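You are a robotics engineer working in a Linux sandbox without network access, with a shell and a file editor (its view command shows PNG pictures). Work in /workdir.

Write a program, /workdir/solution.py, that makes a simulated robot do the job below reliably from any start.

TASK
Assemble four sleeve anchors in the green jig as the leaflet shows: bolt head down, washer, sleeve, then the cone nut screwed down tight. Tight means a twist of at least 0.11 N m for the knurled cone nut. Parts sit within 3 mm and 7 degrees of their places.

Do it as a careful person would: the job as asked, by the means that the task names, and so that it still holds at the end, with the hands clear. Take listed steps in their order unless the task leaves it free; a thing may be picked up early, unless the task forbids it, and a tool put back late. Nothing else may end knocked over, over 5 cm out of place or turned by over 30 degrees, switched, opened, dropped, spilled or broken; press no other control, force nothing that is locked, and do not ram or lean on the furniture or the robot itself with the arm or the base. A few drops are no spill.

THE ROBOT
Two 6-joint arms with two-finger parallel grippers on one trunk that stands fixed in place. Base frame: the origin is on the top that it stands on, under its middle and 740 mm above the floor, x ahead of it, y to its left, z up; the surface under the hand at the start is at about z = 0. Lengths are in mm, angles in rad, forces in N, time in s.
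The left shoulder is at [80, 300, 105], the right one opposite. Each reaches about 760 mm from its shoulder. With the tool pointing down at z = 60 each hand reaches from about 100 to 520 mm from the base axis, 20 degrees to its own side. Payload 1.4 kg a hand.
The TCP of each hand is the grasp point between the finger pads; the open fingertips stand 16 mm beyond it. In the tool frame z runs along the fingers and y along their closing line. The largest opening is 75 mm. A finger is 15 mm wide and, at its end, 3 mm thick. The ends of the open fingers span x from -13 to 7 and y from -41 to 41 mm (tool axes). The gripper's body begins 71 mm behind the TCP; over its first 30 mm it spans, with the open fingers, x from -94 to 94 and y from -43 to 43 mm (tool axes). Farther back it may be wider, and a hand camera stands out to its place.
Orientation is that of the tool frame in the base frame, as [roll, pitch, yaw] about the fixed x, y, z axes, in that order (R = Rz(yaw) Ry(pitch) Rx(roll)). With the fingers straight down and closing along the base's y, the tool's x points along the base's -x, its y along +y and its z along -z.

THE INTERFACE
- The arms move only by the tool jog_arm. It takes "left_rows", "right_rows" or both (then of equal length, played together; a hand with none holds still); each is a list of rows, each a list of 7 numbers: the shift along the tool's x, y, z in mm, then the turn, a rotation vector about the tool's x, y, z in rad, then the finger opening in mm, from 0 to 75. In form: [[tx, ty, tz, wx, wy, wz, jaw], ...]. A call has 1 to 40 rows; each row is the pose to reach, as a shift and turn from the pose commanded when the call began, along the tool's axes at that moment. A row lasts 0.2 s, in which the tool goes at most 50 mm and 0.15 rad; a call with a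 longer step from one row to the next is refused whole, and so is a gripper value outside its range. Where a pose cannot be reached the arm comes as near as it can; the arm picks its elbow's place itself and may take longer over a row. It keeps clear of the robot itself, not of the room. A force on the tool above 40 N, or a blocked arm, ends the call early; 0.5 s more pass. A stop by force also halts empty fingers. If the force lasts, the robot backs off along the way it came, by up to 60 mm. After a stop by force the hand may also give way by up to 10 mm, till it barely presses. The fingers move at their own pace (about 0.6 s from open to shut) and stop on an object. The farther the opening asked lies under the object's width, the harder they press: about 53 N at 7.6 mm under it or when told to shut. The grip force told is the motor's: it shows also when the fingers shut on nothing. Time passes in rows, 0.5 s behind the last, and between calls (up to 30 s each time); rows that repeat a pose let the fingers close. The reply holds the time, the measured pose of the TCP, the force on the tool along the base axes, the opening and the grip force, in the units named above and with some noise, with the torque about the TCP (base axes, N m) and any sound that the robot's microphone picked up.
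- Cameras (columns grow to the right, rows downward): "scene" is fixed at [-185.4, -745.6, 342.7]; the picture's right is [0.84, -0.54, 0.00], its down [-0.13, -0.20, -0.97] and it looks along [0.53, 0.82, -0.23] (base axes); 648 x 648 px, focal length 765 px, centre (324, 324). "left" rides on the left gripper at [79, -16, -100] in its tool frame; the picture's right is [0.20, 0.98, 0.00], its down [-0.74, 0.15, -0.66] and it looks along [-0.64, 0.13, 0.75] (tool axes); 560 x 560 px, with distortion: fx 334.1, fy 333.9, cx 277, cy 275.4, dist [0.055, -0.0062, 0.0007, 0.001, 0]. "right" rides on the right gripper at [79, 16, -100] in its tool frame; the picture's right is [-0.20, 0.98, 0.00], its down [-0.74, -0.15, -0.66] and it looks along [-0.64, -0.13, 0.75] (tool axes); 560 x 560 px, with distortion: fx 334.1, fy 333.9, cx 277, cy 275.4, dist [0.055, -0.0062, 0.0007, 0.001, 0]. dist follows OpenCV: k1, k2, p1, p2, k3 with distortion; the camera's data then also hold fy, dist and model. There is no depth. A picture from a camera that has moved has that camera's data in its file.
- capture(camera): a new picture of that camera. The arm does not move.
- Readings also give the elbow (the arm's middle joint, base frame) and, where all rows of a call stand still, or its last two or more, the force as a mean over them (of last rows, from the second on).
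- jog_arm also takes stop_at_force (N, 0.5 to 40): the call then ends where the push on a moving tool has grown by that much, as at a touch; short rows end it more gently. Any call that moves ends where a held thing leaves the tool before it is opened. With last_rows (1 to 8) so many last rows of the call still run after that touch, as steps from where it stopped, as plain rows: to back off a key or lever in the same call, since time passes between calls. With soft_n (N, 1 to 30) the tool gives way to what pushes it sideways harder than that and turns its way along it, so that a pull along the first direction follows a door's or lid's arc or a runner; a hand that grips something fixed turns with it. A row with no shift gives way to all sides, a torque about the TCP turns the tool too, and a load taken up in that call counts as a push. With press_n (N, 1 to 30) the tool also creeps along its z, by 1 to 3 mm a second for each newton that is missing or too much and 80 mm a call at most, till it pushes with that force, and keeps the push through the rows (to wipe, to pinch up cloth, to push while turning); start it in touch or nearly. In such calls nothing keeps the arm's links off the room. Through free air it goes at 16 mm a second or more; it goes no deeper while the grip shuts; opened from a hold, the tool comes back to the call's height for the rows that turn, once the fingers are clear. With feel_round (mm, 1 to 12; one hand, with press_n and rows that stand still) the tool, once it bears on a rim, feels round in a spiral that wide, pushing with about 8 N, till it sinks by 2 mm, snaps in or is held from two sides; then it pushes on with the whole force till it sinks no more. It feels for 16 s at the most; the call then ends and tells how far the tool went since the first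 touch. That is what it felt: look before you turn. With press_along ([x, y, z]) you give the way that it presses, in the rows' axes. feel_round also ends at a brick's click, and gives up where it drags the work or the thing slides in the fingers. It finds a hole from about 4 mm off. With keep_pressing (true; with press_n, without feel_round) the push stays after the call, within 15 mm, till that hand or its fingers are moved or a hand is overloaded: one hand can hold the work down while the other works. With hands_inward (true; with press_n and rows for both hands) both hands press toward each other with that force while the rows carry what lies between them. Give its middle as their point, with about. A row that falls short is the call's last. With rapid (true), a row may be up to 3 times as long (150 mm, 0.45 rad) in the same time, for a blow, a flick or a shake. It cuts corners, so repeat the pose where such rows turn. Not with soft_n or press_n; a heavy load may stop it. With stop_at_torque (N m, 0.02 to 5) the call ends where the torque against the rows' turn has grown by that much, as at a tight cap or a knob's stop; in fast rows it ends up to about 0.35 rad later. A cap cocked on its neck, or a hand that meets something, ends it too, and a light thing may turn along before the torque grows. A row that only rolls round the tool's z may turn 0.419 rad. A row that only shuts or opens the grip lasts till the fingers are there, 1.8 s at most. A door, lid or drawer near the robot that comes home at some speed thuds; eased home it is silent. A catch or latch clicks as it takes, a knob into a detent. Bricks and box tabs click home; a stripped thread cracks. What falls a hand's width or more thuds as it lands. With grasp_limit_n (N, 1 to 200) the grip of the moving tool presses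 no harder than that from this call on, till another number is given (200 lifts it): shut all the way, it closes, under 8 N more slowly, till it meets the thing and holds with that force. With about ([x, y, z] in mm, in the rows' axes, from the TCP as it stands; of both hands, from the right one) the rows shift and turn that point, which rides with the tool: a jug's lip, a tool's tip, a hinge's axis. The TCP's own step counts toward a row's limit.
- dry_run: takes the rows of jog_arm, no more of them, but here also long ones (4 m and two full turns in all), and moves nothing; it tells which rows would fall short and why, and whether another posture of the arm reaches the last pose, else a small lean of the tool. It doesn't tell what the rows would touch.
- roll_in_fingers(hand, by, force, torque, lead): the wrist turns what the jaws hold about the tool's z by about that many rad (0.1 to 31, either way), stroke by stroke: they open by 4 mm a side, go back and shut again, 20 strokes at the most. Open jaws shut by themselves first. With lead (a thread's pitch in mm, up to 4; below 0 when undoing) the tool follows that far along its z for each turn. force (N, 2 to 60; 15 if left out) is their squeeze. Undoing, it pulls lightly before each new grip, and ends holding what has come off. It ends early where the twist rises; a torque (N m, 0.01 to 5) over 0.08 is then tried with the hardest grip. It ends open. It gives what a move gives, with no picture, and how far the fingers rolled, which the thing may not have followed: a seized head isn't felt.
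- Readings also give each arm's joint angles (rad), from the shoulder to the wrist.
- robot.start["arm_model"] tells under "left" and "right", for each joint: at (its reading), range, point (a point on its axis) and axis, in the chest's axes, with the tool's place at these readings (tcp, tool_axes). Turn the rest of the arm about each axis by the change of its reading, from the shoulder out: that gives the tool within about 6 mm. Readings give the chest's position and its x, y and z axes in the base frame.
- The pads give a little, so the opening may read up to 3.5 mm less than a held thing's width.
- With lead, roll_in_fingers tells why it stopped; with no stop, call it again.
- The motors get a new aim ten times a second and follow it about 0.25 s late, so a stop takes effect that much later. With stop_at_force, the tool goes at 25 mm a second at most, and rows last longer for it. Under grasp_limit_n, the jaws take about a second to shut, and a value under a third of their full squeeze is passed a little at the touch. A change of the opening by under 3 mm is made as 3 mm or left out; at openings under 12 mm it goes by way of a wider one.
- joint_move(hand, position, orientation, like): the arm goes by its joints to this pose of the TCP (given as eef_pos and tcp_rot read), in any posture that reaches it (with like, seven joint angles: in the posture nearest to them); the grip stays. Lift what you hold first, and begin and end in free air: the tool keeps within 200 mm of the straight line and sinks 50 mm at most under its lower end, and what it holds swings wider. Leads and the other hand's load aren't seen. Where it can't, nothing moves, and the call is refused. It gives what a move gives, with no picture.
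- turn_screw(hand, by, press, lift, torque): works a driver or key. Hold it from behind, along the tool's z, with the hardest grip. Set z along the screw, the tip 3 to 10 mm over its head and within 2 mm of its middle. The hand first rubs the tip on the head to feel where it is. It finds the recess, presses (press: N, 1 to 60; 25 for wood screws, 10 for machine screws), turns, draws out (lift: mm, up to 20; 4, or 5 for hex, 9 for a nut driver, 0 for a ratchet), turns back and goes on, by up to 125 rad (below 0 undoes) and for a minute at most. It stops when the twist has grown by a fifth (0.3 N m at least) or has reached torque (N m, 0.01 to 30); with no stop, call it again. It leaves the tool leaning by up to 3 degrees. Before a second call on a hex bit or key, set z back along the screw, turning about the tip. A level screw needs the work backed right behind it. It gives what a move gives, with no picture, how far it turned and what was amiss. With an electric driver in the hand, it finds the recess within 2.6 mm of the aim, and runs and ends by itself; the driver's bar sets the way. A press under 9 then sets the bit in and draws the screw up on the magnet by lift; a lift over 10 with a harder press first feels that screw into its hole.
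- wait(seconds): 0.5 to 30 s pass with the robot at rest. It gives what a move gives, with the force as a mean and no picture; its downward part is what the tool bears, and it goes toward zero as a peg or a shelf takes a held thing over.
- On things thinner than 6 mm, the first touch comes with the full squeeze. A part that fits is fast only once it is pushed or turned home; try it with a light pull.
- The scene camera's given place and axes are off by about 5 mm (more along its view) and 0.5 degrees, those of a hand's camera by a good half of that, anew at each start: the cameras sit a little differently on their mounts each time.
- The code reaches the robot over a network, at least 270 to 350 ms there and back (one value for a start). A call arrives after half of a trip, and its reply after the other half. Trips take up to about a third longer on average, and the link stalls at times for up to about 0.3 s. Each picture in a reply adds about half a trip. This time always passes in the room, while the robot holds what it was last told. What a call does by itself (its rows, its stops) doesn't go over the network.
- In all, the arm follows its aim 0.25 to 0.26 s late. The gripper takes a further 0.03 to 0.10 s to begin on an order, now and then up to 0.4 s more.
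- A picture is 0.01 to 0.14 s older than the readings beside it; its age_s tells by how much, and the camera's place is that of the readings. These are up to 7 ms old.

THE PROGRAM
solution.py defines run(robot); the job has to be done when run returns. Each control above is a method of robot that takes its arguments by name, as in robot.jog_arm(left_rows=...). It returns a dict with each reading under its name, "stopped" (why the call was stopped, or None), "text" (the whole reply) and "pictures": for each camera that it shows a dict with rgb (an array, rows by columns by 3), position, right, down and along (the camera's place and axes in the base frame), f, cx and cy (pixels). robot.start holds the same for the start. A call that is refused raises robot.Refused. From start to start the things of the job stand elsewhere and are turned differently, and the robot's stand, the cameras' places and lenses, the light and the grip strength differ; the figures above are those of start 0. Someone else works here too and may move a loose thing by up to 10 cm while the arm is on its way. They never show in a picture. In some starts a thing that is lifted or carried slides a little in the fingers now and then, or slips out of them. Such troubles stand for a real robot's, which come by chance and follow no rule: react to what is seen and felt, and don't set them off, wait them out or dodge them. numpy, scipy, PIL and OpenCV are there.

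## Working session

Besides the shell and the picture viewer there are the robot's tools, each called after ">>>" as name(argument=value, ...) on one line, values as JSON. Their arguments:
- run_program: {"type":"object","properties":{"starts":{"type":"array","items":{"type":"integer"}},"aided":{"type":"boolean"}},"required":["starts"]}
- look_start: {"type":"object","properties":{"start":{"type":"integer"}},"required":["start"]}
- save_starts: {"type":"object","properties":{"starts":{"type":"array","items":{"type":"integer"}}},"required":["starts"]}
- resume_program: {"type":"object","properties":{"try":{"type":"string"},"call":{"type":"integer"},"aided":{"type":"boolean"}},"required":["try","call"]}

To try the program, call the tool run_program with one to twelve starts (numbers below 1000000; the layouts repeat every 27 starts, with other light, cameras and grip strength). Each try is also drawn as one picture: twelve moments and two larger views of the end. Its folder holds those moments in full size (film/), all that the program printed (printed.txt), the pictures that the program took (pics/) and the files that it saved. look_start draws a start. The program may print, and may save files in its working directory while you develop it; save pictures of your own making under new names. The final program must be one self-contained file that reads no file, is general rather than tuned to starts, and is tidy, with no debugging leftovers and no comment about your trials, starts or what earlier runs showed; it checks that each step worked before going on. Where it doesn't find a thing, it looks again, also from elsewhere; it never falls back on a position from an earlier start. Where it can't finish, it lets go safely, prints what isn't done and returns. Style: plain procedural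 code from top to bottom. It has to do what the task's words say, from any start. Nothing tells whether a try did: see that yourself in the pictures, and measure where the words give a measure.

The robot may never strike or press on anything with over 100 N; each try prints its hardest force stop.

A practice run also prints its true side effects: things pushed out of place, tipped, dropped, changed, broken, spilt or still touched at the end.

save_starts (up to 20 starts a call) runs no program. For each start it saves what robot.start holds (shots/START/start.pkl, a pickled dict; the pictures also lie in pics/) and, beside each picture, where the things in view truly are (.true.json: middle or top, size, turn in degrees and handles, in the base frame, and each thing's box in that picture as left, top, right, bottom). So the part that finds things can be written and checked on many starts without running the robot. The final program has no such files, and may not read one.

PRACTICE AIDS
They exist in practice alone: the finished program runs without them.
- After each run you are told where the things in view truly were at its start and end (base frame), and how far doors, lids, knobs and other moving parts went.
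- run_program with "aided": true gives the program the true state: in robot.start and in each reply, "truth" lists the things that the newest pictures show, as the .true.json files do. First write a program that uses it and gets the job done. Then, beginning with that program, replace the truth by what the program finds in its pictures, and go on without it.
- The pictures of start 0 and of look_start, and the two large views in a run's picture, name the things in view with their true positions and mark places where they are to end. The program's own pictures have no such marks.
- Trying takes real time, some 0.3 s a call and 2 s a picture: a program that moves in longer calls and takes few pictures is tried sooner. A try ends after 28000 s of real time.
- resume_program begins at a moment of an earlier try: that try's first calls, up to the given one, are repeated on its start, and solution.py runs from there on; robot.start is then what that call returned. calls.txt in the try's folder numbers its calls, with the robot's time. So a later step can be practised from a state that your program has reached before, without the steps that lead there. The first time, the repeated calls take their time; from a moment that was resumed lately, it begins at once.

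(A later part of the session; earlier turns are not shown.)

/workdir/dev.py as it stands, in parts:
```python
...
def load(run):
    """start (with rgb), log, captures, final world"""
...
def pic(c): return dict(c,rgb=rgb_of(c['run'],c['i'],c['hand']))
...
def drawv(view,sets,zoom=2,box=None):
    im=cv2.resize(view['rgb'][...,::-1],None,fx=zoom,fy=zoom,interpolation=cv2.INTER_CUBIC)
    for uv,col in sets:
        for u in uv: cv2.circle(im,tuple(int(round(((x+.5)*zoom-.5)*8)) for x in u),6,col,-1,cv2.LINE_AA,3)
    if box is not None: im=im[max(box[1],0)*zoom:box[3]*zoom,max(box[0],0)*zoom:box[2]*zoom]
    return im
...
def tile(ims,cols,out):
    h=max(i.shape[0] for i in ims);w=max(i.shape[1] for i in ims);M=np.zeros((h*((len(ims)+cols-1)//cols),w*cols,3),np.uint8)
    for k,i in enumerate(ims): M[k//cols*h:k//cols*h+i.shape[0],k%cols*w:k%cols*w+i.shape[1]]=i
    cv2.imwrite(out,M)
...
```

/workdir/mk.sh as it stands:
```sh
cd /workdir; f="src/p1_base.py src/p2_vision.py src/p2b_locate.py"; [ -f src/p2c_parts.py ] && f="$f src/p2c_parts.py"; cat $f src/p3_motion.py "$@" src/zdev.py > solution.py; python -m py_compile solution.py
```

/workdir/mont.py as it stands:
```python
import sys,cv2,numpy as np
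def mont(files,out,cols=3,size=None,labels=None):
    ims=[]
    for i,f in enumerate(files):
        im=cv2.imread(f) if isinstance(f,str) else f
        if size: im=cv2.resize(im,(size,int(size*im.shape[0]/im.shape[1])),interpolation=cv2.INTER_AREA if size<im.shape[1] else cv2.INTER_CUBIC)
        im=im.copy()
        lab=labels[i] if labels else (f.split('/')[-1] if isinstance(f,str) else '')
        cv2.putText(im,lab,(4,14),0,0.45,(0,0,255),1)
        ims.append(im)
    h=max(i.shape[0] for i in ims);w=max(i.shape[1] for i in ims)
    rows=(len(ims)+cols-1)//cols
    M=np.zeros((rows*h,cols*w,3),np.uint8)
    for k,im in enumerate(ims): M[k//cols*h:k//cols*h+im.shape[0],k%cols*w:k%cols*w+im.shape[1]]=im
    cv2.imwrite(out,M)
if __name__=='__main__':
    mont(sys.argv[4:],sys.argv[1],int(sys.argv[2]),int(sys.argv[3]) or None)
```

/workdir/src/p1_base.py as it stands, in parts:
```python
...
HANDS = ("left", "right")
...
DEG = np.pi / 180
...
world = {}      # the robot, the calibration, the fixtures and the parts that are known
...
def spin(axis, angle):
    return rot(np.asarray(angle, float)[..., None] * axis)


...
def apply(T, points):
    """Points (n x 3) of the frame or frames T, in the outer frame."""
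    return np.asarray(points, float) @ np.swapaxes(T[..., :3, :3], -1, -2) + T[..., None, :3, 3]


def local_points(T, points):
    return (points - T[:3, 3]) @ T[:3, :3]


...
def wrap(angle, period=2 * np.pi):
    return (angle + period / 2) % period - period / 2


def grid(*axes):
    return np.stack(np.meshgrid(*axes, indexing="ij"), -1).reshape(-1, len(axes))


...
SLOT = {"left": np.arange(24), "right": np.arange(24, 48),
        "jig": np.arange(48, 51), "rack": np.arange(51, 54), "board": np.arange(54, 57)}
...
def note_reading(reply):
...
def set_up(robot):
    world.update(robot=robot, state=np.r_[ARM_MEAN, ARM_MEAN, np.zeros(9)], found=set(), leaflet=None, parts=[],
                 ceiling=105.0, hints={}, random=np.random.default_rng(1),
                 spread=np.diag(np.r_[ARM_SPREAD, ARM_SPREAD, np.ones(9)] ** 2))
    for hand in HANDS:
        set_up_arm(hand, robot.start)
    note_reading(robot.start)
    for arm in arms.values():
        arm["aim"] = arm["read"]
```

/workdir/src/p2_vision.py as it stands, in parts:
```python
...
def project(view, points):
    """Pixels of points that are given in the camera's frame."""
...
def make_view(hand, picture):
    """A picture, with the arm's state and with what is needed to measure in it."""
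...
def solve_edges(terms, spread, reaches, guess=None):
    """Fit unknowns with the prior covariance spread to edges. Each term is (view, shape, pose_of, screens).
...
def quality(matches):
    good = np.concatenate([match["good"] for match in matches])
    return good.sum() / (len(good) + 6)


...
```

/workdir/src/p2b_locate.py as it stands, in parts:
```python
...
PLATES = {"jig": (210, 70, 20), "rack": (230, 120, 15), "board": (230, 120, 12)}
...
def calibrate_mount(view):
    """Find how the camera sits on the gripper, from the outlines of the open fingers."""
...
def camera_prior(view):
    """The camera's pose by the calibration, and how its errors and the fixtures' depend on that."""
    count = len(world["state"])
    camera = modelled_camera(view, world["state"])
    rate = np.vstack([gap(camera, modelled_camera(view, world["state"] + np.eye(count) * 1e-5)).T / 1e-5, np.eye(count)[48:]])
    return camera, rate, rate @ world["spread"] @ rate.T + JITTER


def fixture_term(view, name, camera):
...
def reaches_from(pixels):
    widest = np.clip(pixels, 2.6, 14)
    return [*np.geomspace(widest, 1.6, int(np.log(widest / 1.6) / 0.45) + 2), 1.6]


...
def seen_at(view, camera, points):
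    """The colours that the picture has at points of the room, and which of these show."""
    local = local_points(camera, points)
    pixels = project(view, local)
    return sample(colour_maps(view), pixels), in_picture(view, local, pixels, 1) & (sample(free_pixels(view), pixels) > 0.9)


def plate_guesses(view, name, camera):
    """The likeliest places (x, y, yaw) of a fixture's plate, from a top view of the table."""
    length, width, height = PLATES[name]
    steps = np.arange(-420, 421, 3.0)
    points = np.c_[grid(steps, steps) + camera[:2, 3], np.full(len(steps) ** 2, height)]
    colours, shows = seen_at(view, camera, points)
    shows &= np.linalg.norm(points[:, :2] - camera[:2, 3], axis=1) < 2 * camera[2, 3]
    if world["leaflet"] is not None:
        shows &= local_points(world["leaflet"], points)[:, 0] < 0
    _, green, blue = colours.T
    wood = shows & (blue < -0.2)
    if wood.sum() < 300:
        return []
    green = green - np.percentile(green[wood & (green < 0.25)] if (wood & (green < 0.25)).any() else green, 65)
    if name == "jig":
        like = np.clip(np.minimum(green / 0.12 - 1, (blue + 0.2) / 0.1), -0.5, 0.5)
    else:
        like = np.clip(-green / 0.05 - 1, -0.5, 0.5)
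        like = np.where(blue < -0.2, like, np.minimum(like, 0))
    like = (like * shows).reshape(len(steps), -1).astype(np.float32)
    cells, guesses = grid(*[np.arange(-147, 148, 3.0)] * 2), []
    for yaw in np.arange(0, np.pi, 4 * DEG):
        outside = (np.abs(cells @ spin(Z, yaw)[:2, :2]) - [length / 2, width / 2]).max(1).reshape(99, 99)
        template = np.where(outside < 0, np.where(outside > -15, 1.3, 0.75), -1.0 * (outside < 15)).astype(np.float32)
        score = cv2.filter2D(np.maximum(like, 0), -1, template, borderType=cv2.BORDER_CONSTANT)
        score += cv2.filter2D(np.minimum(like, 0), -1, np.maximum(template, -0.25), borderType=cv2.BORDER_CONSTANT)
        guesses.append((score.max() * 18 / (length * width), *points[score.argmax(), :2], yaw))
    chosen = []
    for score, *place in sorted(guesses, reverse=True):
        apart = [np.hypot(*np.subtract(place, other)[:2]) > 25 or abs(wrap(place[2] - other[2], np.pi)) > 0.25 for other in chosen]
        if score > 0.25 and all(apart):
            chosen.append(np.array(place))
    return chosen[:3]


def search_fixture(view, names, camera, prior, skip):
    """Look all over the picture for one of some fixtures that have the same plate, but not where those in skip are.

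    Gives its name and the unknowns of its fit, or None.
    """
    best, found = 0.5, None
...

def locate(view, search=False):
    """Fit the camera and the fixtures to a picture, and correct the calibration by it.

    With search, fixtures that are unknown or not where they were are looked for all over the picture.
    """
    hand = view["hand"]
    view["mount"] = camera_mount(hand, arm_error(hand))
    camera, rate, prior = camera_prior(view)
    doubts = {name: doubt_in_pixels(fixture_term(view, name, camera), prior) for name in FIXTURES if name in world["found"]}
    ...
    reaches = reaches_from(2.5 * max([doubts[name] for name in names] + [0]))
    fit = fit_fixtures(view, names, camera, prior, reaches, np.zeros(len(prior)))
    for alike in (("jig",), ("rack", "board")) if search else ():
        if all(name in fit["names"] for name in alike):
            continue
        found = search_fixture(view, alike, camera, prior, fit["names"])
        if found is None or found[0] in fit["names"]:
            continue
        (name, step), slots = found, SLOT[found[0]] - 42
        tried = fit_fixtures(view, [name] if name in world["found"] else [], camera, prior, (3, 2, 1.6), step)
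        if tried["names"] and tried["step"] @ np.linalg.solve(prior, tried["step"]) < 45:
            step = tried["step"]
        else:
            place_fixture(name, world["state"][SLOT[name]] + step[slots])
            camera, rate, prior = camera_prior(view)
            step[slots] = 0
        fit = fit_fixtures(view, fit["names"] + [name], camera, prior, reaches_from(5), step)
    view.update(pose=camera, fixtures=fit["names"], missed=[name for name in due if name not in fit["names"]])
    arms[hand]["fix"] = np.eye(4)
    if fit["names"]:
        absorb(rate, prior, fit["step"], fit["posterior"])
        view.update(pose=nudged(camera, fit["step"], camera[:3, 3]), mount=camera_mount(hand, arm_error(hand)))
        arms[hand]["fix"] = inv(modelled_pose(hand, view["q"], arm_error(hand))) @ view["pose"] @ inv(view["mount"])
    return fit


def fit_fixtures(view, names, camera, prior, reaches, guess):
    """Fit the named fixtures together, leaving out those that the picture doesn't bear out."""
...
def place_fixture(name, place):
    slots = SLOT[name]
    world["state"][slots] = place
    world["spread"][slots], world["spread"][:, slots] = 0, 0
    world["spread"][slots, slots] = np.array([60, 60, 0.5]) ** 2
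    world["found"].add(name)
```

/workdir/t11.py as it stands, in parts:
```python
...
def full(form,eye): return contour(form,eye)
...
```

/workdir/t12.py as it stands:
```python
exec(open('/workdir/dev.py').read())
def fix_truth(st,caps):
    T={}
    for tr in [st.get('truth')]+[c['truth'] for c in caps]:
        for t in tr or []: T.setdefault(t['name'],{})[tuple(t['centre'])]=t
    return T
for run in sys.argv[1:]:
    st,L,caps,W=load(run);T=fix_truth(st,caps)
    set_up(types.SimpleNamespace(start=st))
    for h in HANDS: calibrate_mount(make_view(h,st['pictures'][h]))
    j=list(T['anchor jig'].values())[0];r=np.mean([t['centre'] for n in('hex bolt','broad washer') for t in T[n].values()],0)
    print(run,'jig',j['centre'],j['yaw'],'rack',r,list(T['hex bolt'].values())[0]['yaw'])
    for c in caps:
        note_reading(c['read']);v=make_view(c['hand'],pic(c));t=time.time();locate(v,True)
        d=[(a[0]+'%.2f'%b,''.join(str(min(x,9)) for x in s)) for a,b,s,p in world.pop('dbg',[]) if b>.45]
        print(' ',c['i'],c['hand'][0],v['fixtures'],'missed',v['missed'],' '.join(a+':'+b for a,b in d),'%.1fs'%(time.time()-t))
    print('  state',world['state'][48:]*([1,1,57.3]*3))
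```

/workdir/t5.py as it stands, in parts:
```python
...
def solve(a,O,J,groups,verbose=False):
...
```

View /workdir/v/a.png

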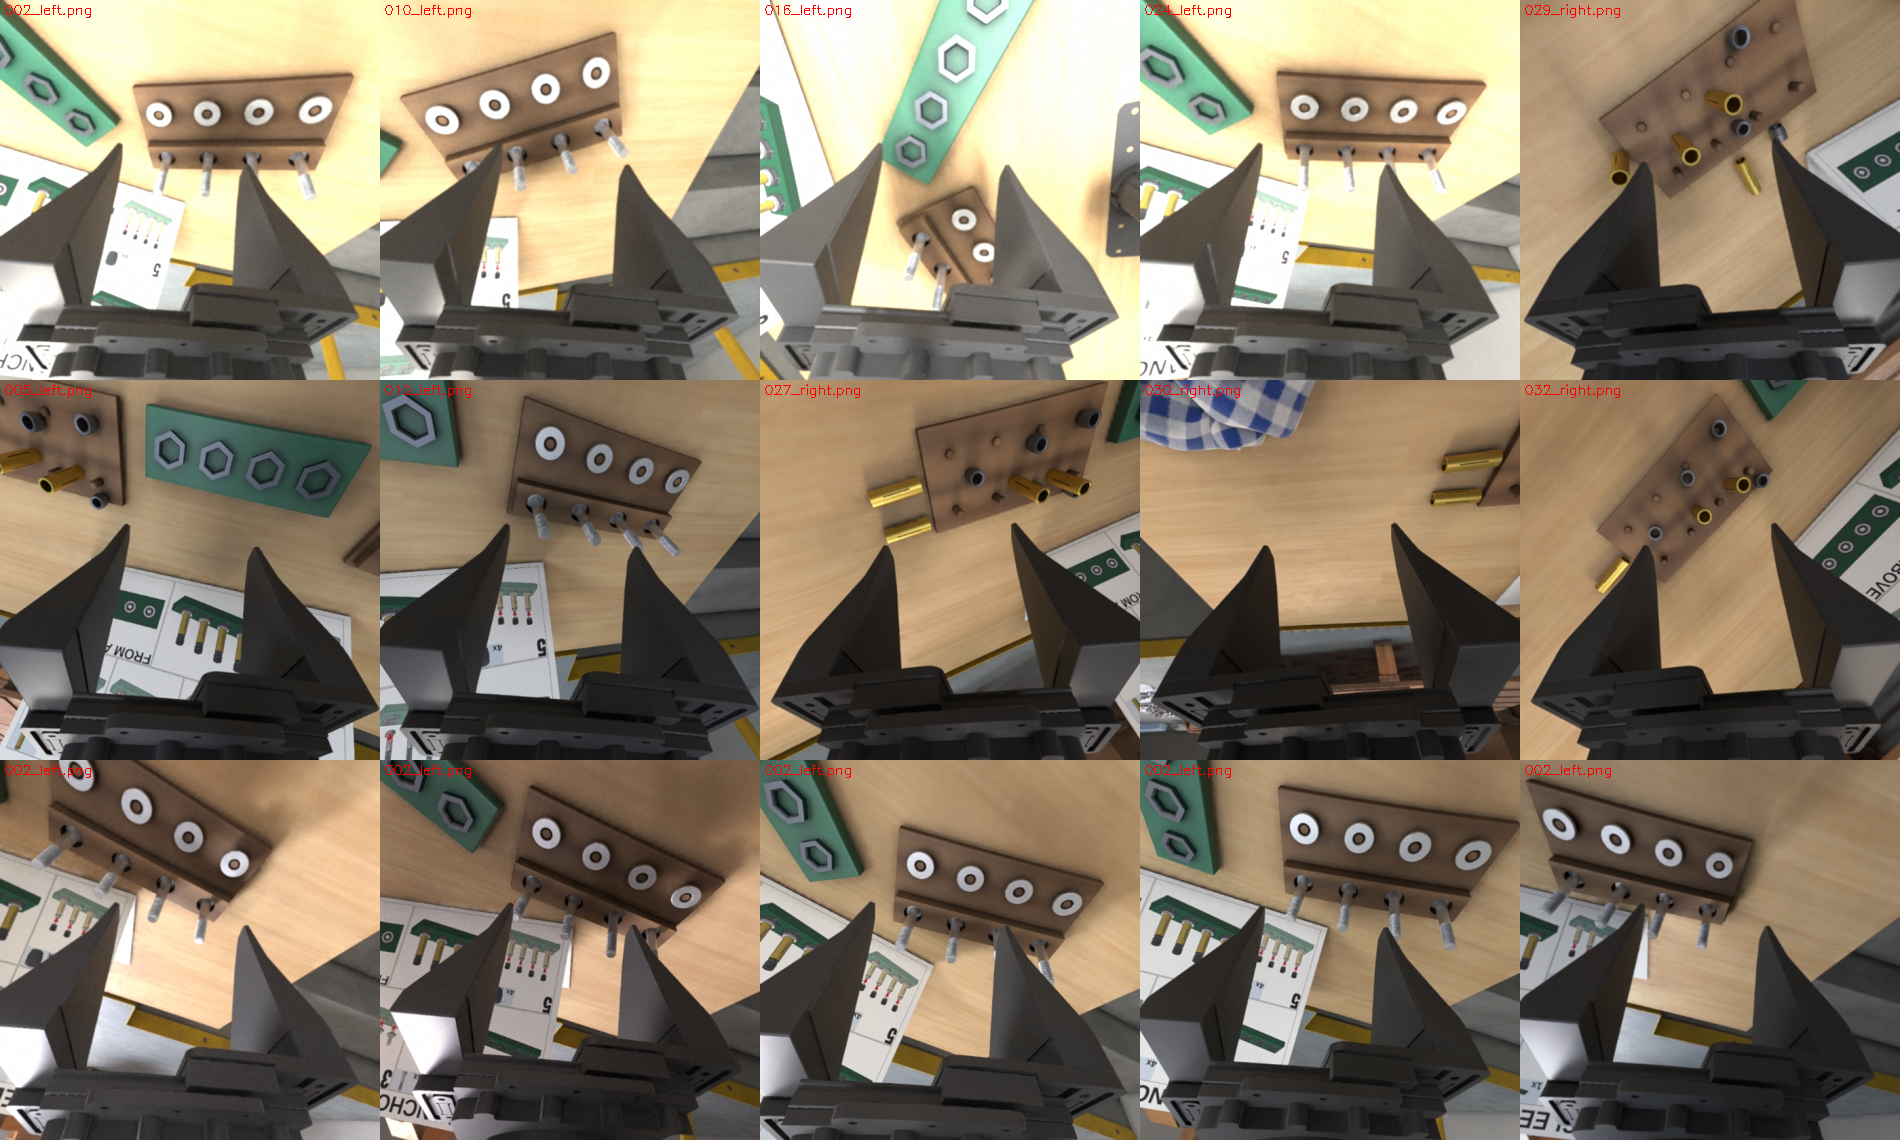

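```bash
cd /workdir && python - <<'EOF'
s=open('src/p2b_locate.py').read()
a=s.index('def plate_guesses');b=s.index('def locate(')
s=s[:a]+'''def plate_guesses(view, name, camera):
    """The likeliest places (x, y, yaw) of a fixture's plate, from its rim in a top view of the table."""
    length, width, height = PLATES[name]
    steps = np.arange(-420, 421, 3.0)
    points = np.c_[grid(steps, steps) + camera[:2, 3], np.full(len(steps) ** 2, height)]
    colours, shows = seen_at(view, camera, points)
    shows &= np.linalg.norm(points[:, :2] - camera[:2, 3], axis=1) < 2 * camera[2, 3]
    if world["leaflet"] is not None:
        shows &= local_points(world["leaflet"], points)[:, 0] < 0
    unlike = (colours @ ([0.3, -1, -0.5] if name == "jig" else [1, 1.5, 0])).reshape(len(steps), -1).astype(np.float32)
    slopes = np.array([cv2.Sobel(unlike, -1, *way) / 8 for way in ((0, 1), (1, 0))])
    slopes *= cv2.erode(shows.reshape(unlike.shape).astype(np.float32), np.ones((3, 3))) / (np.hypot(*slopes) + 0.03)
    cells, guesses = grid(*[np.arange(-147, 148, 3.0)] * 2), []
    for yaw in np.arange(0, np.pi, 3 * DEG):
        axes = spin(Z, yaw)[:2, :2]
        outside = np.abs(cells @ axes) - [length / 2, width / 2]
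        rim = np.exp(-0.5 * (outside / 3.5) ** 2) * (outside[:, ::-1] < 0) * np.sign(cells @ axes) * [1.4, 1]
        score = 0
        for axis, weights in zip(axes.T, rim.T):
            across = np.tensordot(axis, slopes, 1) ** 3 / ((slopes ** 2).sum(0) + 1e-6)
            score += cv2.filter2D(across.astype(np.float32), -1, weights.reshape(99, 99).astype(np.float32),
                                  borderType=cv2.BORDER_CONSTANT)
        guesses.append((score.max() / np.abs(rim).sum(), *points[score.argmax(), :2], yaw))
    chosen = []
    for score, *place in sorted(guesses, reverse=True):
        apart = [np.hypot(*np.subtract(place, other)[:2]) > 25 or abs(wrap(place[2] - other[2], np.pi)) > 0.25 for other in chosen]
        if score > 0.13 and all(apart):
            chosen.append(np.array(place))
    return chosen[:3]


def search_fixture(view, names, camera, prior, skip):
    """Look all over the picture for one of some fixtures that have the same plate, but not where those in skip are.

    Gives its name, the unknowns of its fit and whether enough of it shows to place it anew; or None.
    """
    best, found = 0.5, None
    for place in plate_guesses(view, names[0], camera):
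        if any(np.linalg.norm(place[:2] - world["state"][SLOT[other]][:2]) < 80 for other in skip):
            continue
        for name, turn in [(name, turn) for name in names for turn in (0, np.pi)][:1 if "jig" in names else 4]:
            slots, loose, guess = SLOT[name] - 42, prior.copy(), np.zeros(len(prior))
            loose[slots], loose[:, slots] = 0, 0
            loose[slots, slots] = np.array([2000, 2000, 20]) ** 2
            guess[slots] = place + [0, 0, turn] - world["state"][SLOT[name]]
            guess[slots[2]] = wrap(guess[slots[2]], np.pi if name == "jig" else 2 * np.pi)
            step, _, (match,) = solve_edges([fixture_term(view, name, camera)], loose, reaches_from(12), guess)
            rim = match["points"][match["good"] > 0.4, :2] / PLATES[name][:2] * 2
            ends, sides = ((rim > 0.97).sum(0) >= 4) * 1 + ((rim < -0.97).sum(0) >= 4)
            world.setdefault("dbg", []).append((name, round(quality([match]), 2), (ends, sides), world["state"][SLOT[name]] + step[slots]))
            if quality([match]) > best:
                best = quality([match])
                found = name, step, best > 0.7 and ends > 0 and ends + sides >= (4 if name == "board" else 2 + (best < 0.78))
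    return found


'''+s[b:]
old=s[s.index('        (name, step), slots = found'):s.index('    view.update(pose=camera, fixtures')]
new='''        (name, step, sure), slots = found, SLOT[found[0]] - 42
        tried = fit_fixtures(view, [name] if name in world["found"] else [], camera, prior, (3, 2, 1.6), step)
        if tried["names"] and tried["qualities"][0] > 0.62 and tried["step"] @ np.linalg.solve(prior, tried["step"]) < 40:
            step = tried["step"]
        elif sure:
            place_fixture(name, world["state"][SLOT[name]] + step[slots])
            camera, rate, prior = camera_prior(view)
            step[slots] = 0
        else:
            world["hints"].append((world["state"][SLOT[name]] + step[slots])[:2])
            continue
        fit = fit_fixtures(view, fit["names"] + [name], camera, prior, reaches_from(5), step)
'''
s=s.replace(old,new)
open('src/p2b_locate.py','w').write(s)
s=open('src/p1_base.py').read().replace('hints={}','hints=[]');open('src/p1_base.py','w').write(s)
s=open('t12.py').read()
s=s.replace("""        print(' ',c['i'],c['hand'][0],v['fixtures'],'missed',v['missed'],' '.join(a+':'+b for a,b in d),'%.1fs'%(time.time()-t))""","""        d=sorted(d,key=lambda x:-float(x[0][1:]))[:2]
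        print(c['i'],c['hand'][0],''.join(n[0] for n in v['fixtures'])+('!'+''.join(n[0] for n in v['missed']) if v['missed'] else ''),' '.join(a+':'+b for a,b in d),end=' | ')""")
open('t12.py','w').write(s)
EOF
(python t12.py 009_start{0,1,4,5,6,7} > /tmp/a.txt &  python t12.py 009_start{8,9,10,11,15,22} > /tmp/b.txt; wait); cat /tmp/a.txt /tmp/b.txt
```

```text
009_start0 jig [191.0, 95.0, 14.0] 173.0 rack [260.62 287.75  37.5 ] -94.0
2 l  r0.60:21 | 5 l  r0.71:11 b0.48:12 | 7 l  j0.70:12 | 10 l   | 12 l j j0.82:12 j0.62:12 | 15 l j j0.81:22 r0.68:12 | 17 l j b0.49:11 | 20 l j  | 22 l r r0.79:21 | 25 r  b0.55:22 b0.51:22 | 27 r !j b0.48:22 b0.46:22 | 30 r  b0.46:22 | 32 r jr j0.87:12 j0.87:12 | 35 r  b0.64:12 b0.54:12 | 38 r  b0.71:12 b0.59:12 | 41 r b b0.71:22 b0.59:22 | 43 r jr!b  | 46 r jr  | 49 r jrb  | 51 r b  | 54 r b  |   state [ 194.63   92.43   -7.51  265.07  285.45  -94.38  263.89 -232.95  -90.29]
009_start1 jig [217.0, 129.0, 14.0] -115.0 rack [267.75 375.    37.5 ] -93.0
2 l  r0.51:21 j0.50:12 | 5 l jr j0.83:12 r0.79:11 | 7 l j!r j0.78:22 | 10 l r r0.79:11 b0.65:11 | 12 l j!r  | 16 l jr  | 18 l jr  | 21 l jr  | 23 l jr  | 26 r  b0.62:12 b0.60:12 | 28 r b!j b0.71:22 b0.60:22 | 31 r !b b0.60:12 b0.58:12 | 33 r j!b j0.63:21 r0.48:10 | 36 r b  | 39 r jb  | 41 r b  | 44 r jb  | 46 r jr!b  | 49 r jrb  | 52 r b  | 54 r b  |   state [ 218.76  128.62   64.85  266.93  375.73  -92.89  260.85 -123.13  -91.53]
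009_start4 jig [257.0, 157.0, 14.0] 41.0 rack [264.   398.38  37.5 ] -73.0
2 l r r0.90:21 | 5 l jr j0.88:22 r0.84:11 | 7 l jr b0.56:12 b0.55:12 | 10 l r  | 12 l jr  | 16 l jr  | 18 l jr r0.48:11 | 21 l j  | 24 l jr  | 26 r  b0.50:12 b0.48:12 | 29 r  b0.46:22 b0.46:22 | 31 r   | 34 r j j0.86:22 b0.67:22 | 36 r  b0.82:12 b0.72:12 | 39 r j  | 41 r  b0.51:22 b0.46:22 | 44 r j  | 47 r jr  | 49 r j!r  | 52 r  b0.70:21 b0.55:21 | 55 r  b0.49:12 |   state [249.61 161.29  42.46 255.54 403.92 -72.37   0.     0.     0.  ]
009_start5 jig [265.0, 60.0, 14.0] 38.0 rack [239.12 298.88  37.5 ] -73.0
2 l r r0.87:21 b0.56:22 | 5 l r j0.90:22 r0.82:11 | 7 l rj j0.66:22 r0.57:11 | 10 l r  | 13 l j  | 16 l jr  | 18 l jr r0.53:11 b0.49:11 | 21 l jr r0.52:11 r0.46:11 | 23 l r b0.52:11 r0.50:11 | 26 r  b0.53:22 b0.49:22 | 28 r !j b0.46:22 b0.46:22 | 31 r  b0.54:12 b0.51:12 | 33 r j!r j0.75:22 r0.57:10 | 36 r  b0.70:12 b0.63:12 | 39 r jb b0.76:22 b0.62:12 | 41 r b  | 44 r jb  | 47 r jr  | 49 r jrb  | 52 r jb  | 54 r b  |   state [ 260.77   61.17   38.63  233.58  300.25  -72.93  257.25 -228.73  -89.75]
009_start6 jig [247.0, 140.0, 14.0] -80.0 rack [239.75 395.5   37.5 ] -71.0
2 l  b0.62:22 b0.59:22 | 5 l jr r0.83:11 j0.78:22 | 7 l j!r j0.82:22 b0.61:12 | 10 l r  | 12 l j b0.69:12 b0.69:12 | 16 l jr  | 18 l jr  | 21 l jr  | 23 l r  | 26 r  b0.79:12 b0.68:12 | 28 r b!j b0.84:22 b0.72:22 | 31 r !b  | 33 r b!jr j0.87:22 b0.81:22 | 36 r b  | 39 r b!j  | 41 r b!j  | 44 r bj j0.88:12 | 47 r jr  | 49 r jrb  | 52 r b  | 54 r b b0.57:11 b0.55:11 |   state [ 264.58  139.86  -80.46  257.67  395.36  -71.69  274.31 -130.28  -90.56]
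009_start7 jig [241.0, 161.0, 14.0] 2.0 rack [246.5  390.12  37.5 ] -77.0
2 l r r0.89:21 b0.63:22 | 5 l r r0.81:11 r0.50:12 | 7 l rj j0.82:22 b0.60:12 | 10 l r  | 12 l jr r0.46:11 | 16 l jr  | 19 l jr  | 21 l jr  | 24 l jr  | 26 r  b0.57:11 b0.57:12 | 29 r !j b0.60:22 b0.60:22 | 31 r   | 34 r j!r j0.82:12 j0.81:12 | 36 r  b0.68:12 b0.58:12 | 39 r j b0.71:12 b0.63:12 | 41 r b b0.82:22 b0.69:22 | 44 r bj!r j0.83:22 | 47 r jr  | 49 r jrb  | 52 r b  | 54 r b  |   state [ 253.6   161.56    2.17  258.64  390.97  -76.45  273.5  -129.39  -89.89]
009_start8 jig [235.0, 225.0, 14.0] -90.0 rack [279.62 497.88  37.5 ] -98.0
2 l j j0.90:22 r0.52:11 | 5 l j j0.85:22 b0.64:12 | 7 l jb b0.76:22 b0.65:22 | 10 l jr r0.78:21 b0.50:22 | 12 l jb  | 15 l jr  | 17 l jrb  | 20 l j  | 22 l jr  | 25 r b b0.78:12 b0.69:12 | 27 r b!j  | 30 r !b  | 32 r jb  | 35 r b  | 38 r jb  | 40 r jb  | 43 r jrb  | 45 r jb  | 48 r jrb  | 50 r b b0.54:11 b0.54:11 | 53 r b  |   state [223.16 226.11 -89.78 267.18 501.78 -98.22 249.42 -29.18 -89.76]
009_start9 jig [200.0, 56.0, 14.0] -172.0 rack [285.75 268.25  37.5 ] -83.0
2 l   | 5 l r r0.88:21 b0.64:22 | 7 l jr j0.81:12 r0.73:11 | 10 l r r0.72:11 b0.61:11 | 12 l r  | 15 l r  | 17 r b b0.85:22 b0.71:22 | 20 r jb!r j0.90:12 j0.90:12 | 22 r b  | 25 r jrb  | 27 r b j0.53:11 | 30 r jb  | 32 r b j0.85:01 | 35 r b  | 37 r b  |   state [ 202.08   56.58    8.04  287.2   269.45  -82.95  262.93 -228.85  -89.88]
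009_start10 jig [236.0, 163.0, 14.0] -172.0 rack [245.88 503.    37.5 ] -97.0
2 l r r0.87:11 b0.56:22 | 5 l  b0.49:12 b0.46:12 | 7 l j j0.86:22 b0.61:12 | 10 l r r0.84:21 b0.70:11 | 12 l j b0.56:22 b0.53:12 | 15 l jr  | 17 l jr  | 20 l j r0.54:21 | 22 l jr  | 25 r  r0.71:11 b0.68:11 | 27 r b!j b0.77:22 b0.68:22 | 30 r   | 32 r jb j0.90:12 b0.79:22 | 35 r b  | 38 r jb  | 40 r jb  | 43 r jb  | 45 r jr!b r0.83:11 | 48 r jrb  | 51 r jb  | 53 r b  |   state [236.25 161.33   7.14 249.22 501.42 -97.49 258.13 -24.38 -90.48]
009_start11 jig [192.0, 191.0, 14.0] 109.0 rack [258.88 445.25  37.5 ] -86.0
2 l r r0.91:21 j0.57:01 | 5 l j!r j0.90:22 r0.46:11 | 7 l j!r j0.87:12 b0.49:12 | 10 l r  | 12 l r  | 15 l jr  | 17 r  b0.82:12 b0.70:12 | 20 r b b0.77:22 b0.67:22 | 22 r !b  | 25 r jb!r j0.80:12 b0.73:22 | 27 r b  | 31 r jb  | 33 r b  | 36 r b  | 38 r b  |   state [193.55 190.2  -70.83 258.32 445.24 -85.21 258.19 -81.54 -90.84]
009_start15 jig [230.0, -12.0, 14.0] 150.0 rack [254.25 268.5   37.5 ] -68.0
2 l r r0.83:21 b0.53:22 | 5 l r r0.82:11 b0.64:11 | 7 l r j0.52:22 | 10 l r  | 12 l r  | 15 l r  | 17 r jb b0.85:22 j0.84:11 | 20 r jb j0.91:12 b0.83:22 | 22 r b  | 25 r jb!r  | 27 r b  | 30 r jb  | 32 r jb  | 35 r jb  | 38 r jbr r0.91:21 b0.70:21 | 40 r jrb  | 43 r jb  | 45 r b  |   state [ 209.57  -15.79  -30.78  235.31  265.18  -68.71  238.89 -233.96  -90.27]
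009_start22 jig [260.0, 146.0, 14.0] 49.0 rack [272.75 391.12  37.5 ] -72.0
2 l r r0.84:21 j0.66:12 | 5 l j!r j0.83:22 b0.70:12 | 7 l j!r j0.81:12 b0.77:12 | 10 l r b0.48:11 | 12 l j  | 16 l jr r0.49:11 b0.48:11 | 18 l jr r0.48:11 | 21 l jr  | 24 l jr  | 26 r  b0.76:12 b0.65:12 | 29 r b b0.73:22 b0.62:22 | 31 r b b0.75:12 b0.69:12 | 34 r b!j j0.85:22 b0.68:22 | 37 r b  | 40 r b!j  | 42 r b  | 45 r bj j0.83:22 | 47 r jrb  | 49 r jrb  | 52 r b  | 55 r b  |   state [ 252.14  148.33   48.83  265.64  393.78  -72.52  250.41 -126.92  -90.18]
```

```bash
cd /workdir && cat > t13.py <<'EOF'
exec(open('/workdir/dev.py').read())
ims=[]
for a in sys.argv[1:]:
    run,i,name=a.split(':');st,L,caps,W=load('009_start'+run);c=[c for c in caps if c['i']==int(i)][0]
    set_up(types.SimpleNamespace(start=st))
    for h in HANDS: calibrate_mount(make_view(h,st['pictures'][h]))
    note_reading(c['read']);v=make_view(c['hand'],pic(c));camera,rate,prior=camera_prior(v)
    G=plate_guesses(v,name,camera);print(a,G);place=G[0]
    best=None
    for turn in (0,np.pi):
        slots, loose, guess = SLOT[name] - 42, prior.copy(), np.zeros(len(prior))
        loose[slots], loose[:, slots] = 0, 0;loose[slots, slots] = np.array([2000, 2000, 20]) ** 2
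        guess[slots] = place + [0, 0, turn];term=fixture_term(v,name,camera);g0=guess.copy();tr=[]
        for r in reaches_from(12):
            guess,_,(m,)=solve_edges([term],loose,[r],guess);tr.append((r,guess,m))
        print([round(quality([m]),2) for r,g,m in tr],guess[:3],guess[3:6]/DEG)
        if best is None or quality([m])>best[0]: best=quality([m]),g0,tr
    _,g0,tr=best
    for g,m in ((g0,tr[0][2]),(tr[2][1],tr[3][2]),(tr[-1][1],tr[-1][2])):
        ims.append(drawv(v,[(project(v,apply(term[2](g),m['points'])),(0,0,255)),(m['seen'],(0,255,0))],2,(80,0,500,260)))
tile(ims,3,'v/a.png')
EOF
python t13.py 5:26:board 4:26:board 0:25:board 6:2:rack 0:2:rack
```

```text
5:26:board [array([ 251.94, -223.06,    1.52]), array([ 296.94, -295.06,    2.98]), array([ 263.94, -238.06,    1.26])]
[np.float64(0.18), np.float64(0.5), np.float64(0.6), np.float64(0.6), np.float64(0.45), np.float64(0.48), np.float64(0.49)] [-3.52 -1.09  3.09] [-1.23  1.32 -0.19]
[np.float64(0.18), np.float64(0.5), np.float64(0.6), np.float64(0.6), np.float64(0.49), np.float64(0.52), np.float64(0.53)] [-3.18 -0.84  2.73] [-1.02  1.27 -0.2 ]
4:26:board [array([ 247.88, -134.25,    1.57]), array([ 187.88, -185.25,    3.09]), array([ 304.88, -203.25,    2.93])]
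[np.float64(0.06), np.float64(0.74), np.float64(0.75), np.float64(0.76), np.float64(0.57), np.float64(0.58), np.float64(0.58)] [ 2.77 -0.73 -2.08] [ 0.23 -2.32  0.48]
[np.float64(0.06), np.float64(0.74), np.float64(0.75), np.float64(0.76), np.float64(0.66), np.float64(0.74), np.float64(0.75)] [ 3.65 -0.76 -3.13] [ 0.38 -2.53  0.56]
0:25:board [array([ 249.96, -227.23,    1.52]), array([ 297.96, -260.23,    3.04]), array([ 291.96, -287.23,    3.09])]
[np.float64(0.17), np.float64(0.55), np.float64(0.58), np.float64(0.86), np.float64(0.62), np.float64(0.65), np.float64(0.65)] [ 3.48 -0.01 -3.76] [-0.56 -2.29  0.11]
[np.float64(0.17), np.float64(0.55), np.float64(0.58), np.float64(0.86), np.float64(0.73), np.float64(0.77), np.float64(0.77)] [ 3.45  0.02 -3.7 ] [-0.52 -2.26  0.11]
6:2:rack [array([221.27, 376.62,   1.88]), array([233.27, 376.62,   2.15]), array([290.27, 340.62,   0.31])]
[np.float64(0.11), np.float64(0.41), np.float64(0.66), np.float64(0.77), np.float64(0.37), np.float64(0.41), np.float64(0.41)] [0.12 2.16 0.87] [ 1.71 -1.12 -0.39]
[np.float64(0.28), np.float64(0.4), np.float64(0.63), np.float64(0.65), np.float64(0.55), np.float64(0.58), np.float64(0.58)] [ 2.82  2.55 -0.79] [ 0.98 -3.73 -0.66]
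0:2:rack [array([246.82, 291.22,   1.41]), array([261.82, 297.22,   1.68]), array([207.82, 354.22,   2.93])]
[np.float64(0.06), np.float64(0.21), np.float64(0.34), np.float64(0.42), np.float64(0.33), np.float64(0.35), np.float64(0.35)] [-2.21 -4.38  1.78] [-2.63  1.77  0.82]
[np.float64(0.08), np.float64(0.44), np.float64(0.56), np.float64(0.58), np.float64(0.55), np.float64(0.58), np.float64(0.58)] [-0.07 -3.13  0.97] [-2.4  -0.64  0.45]
```

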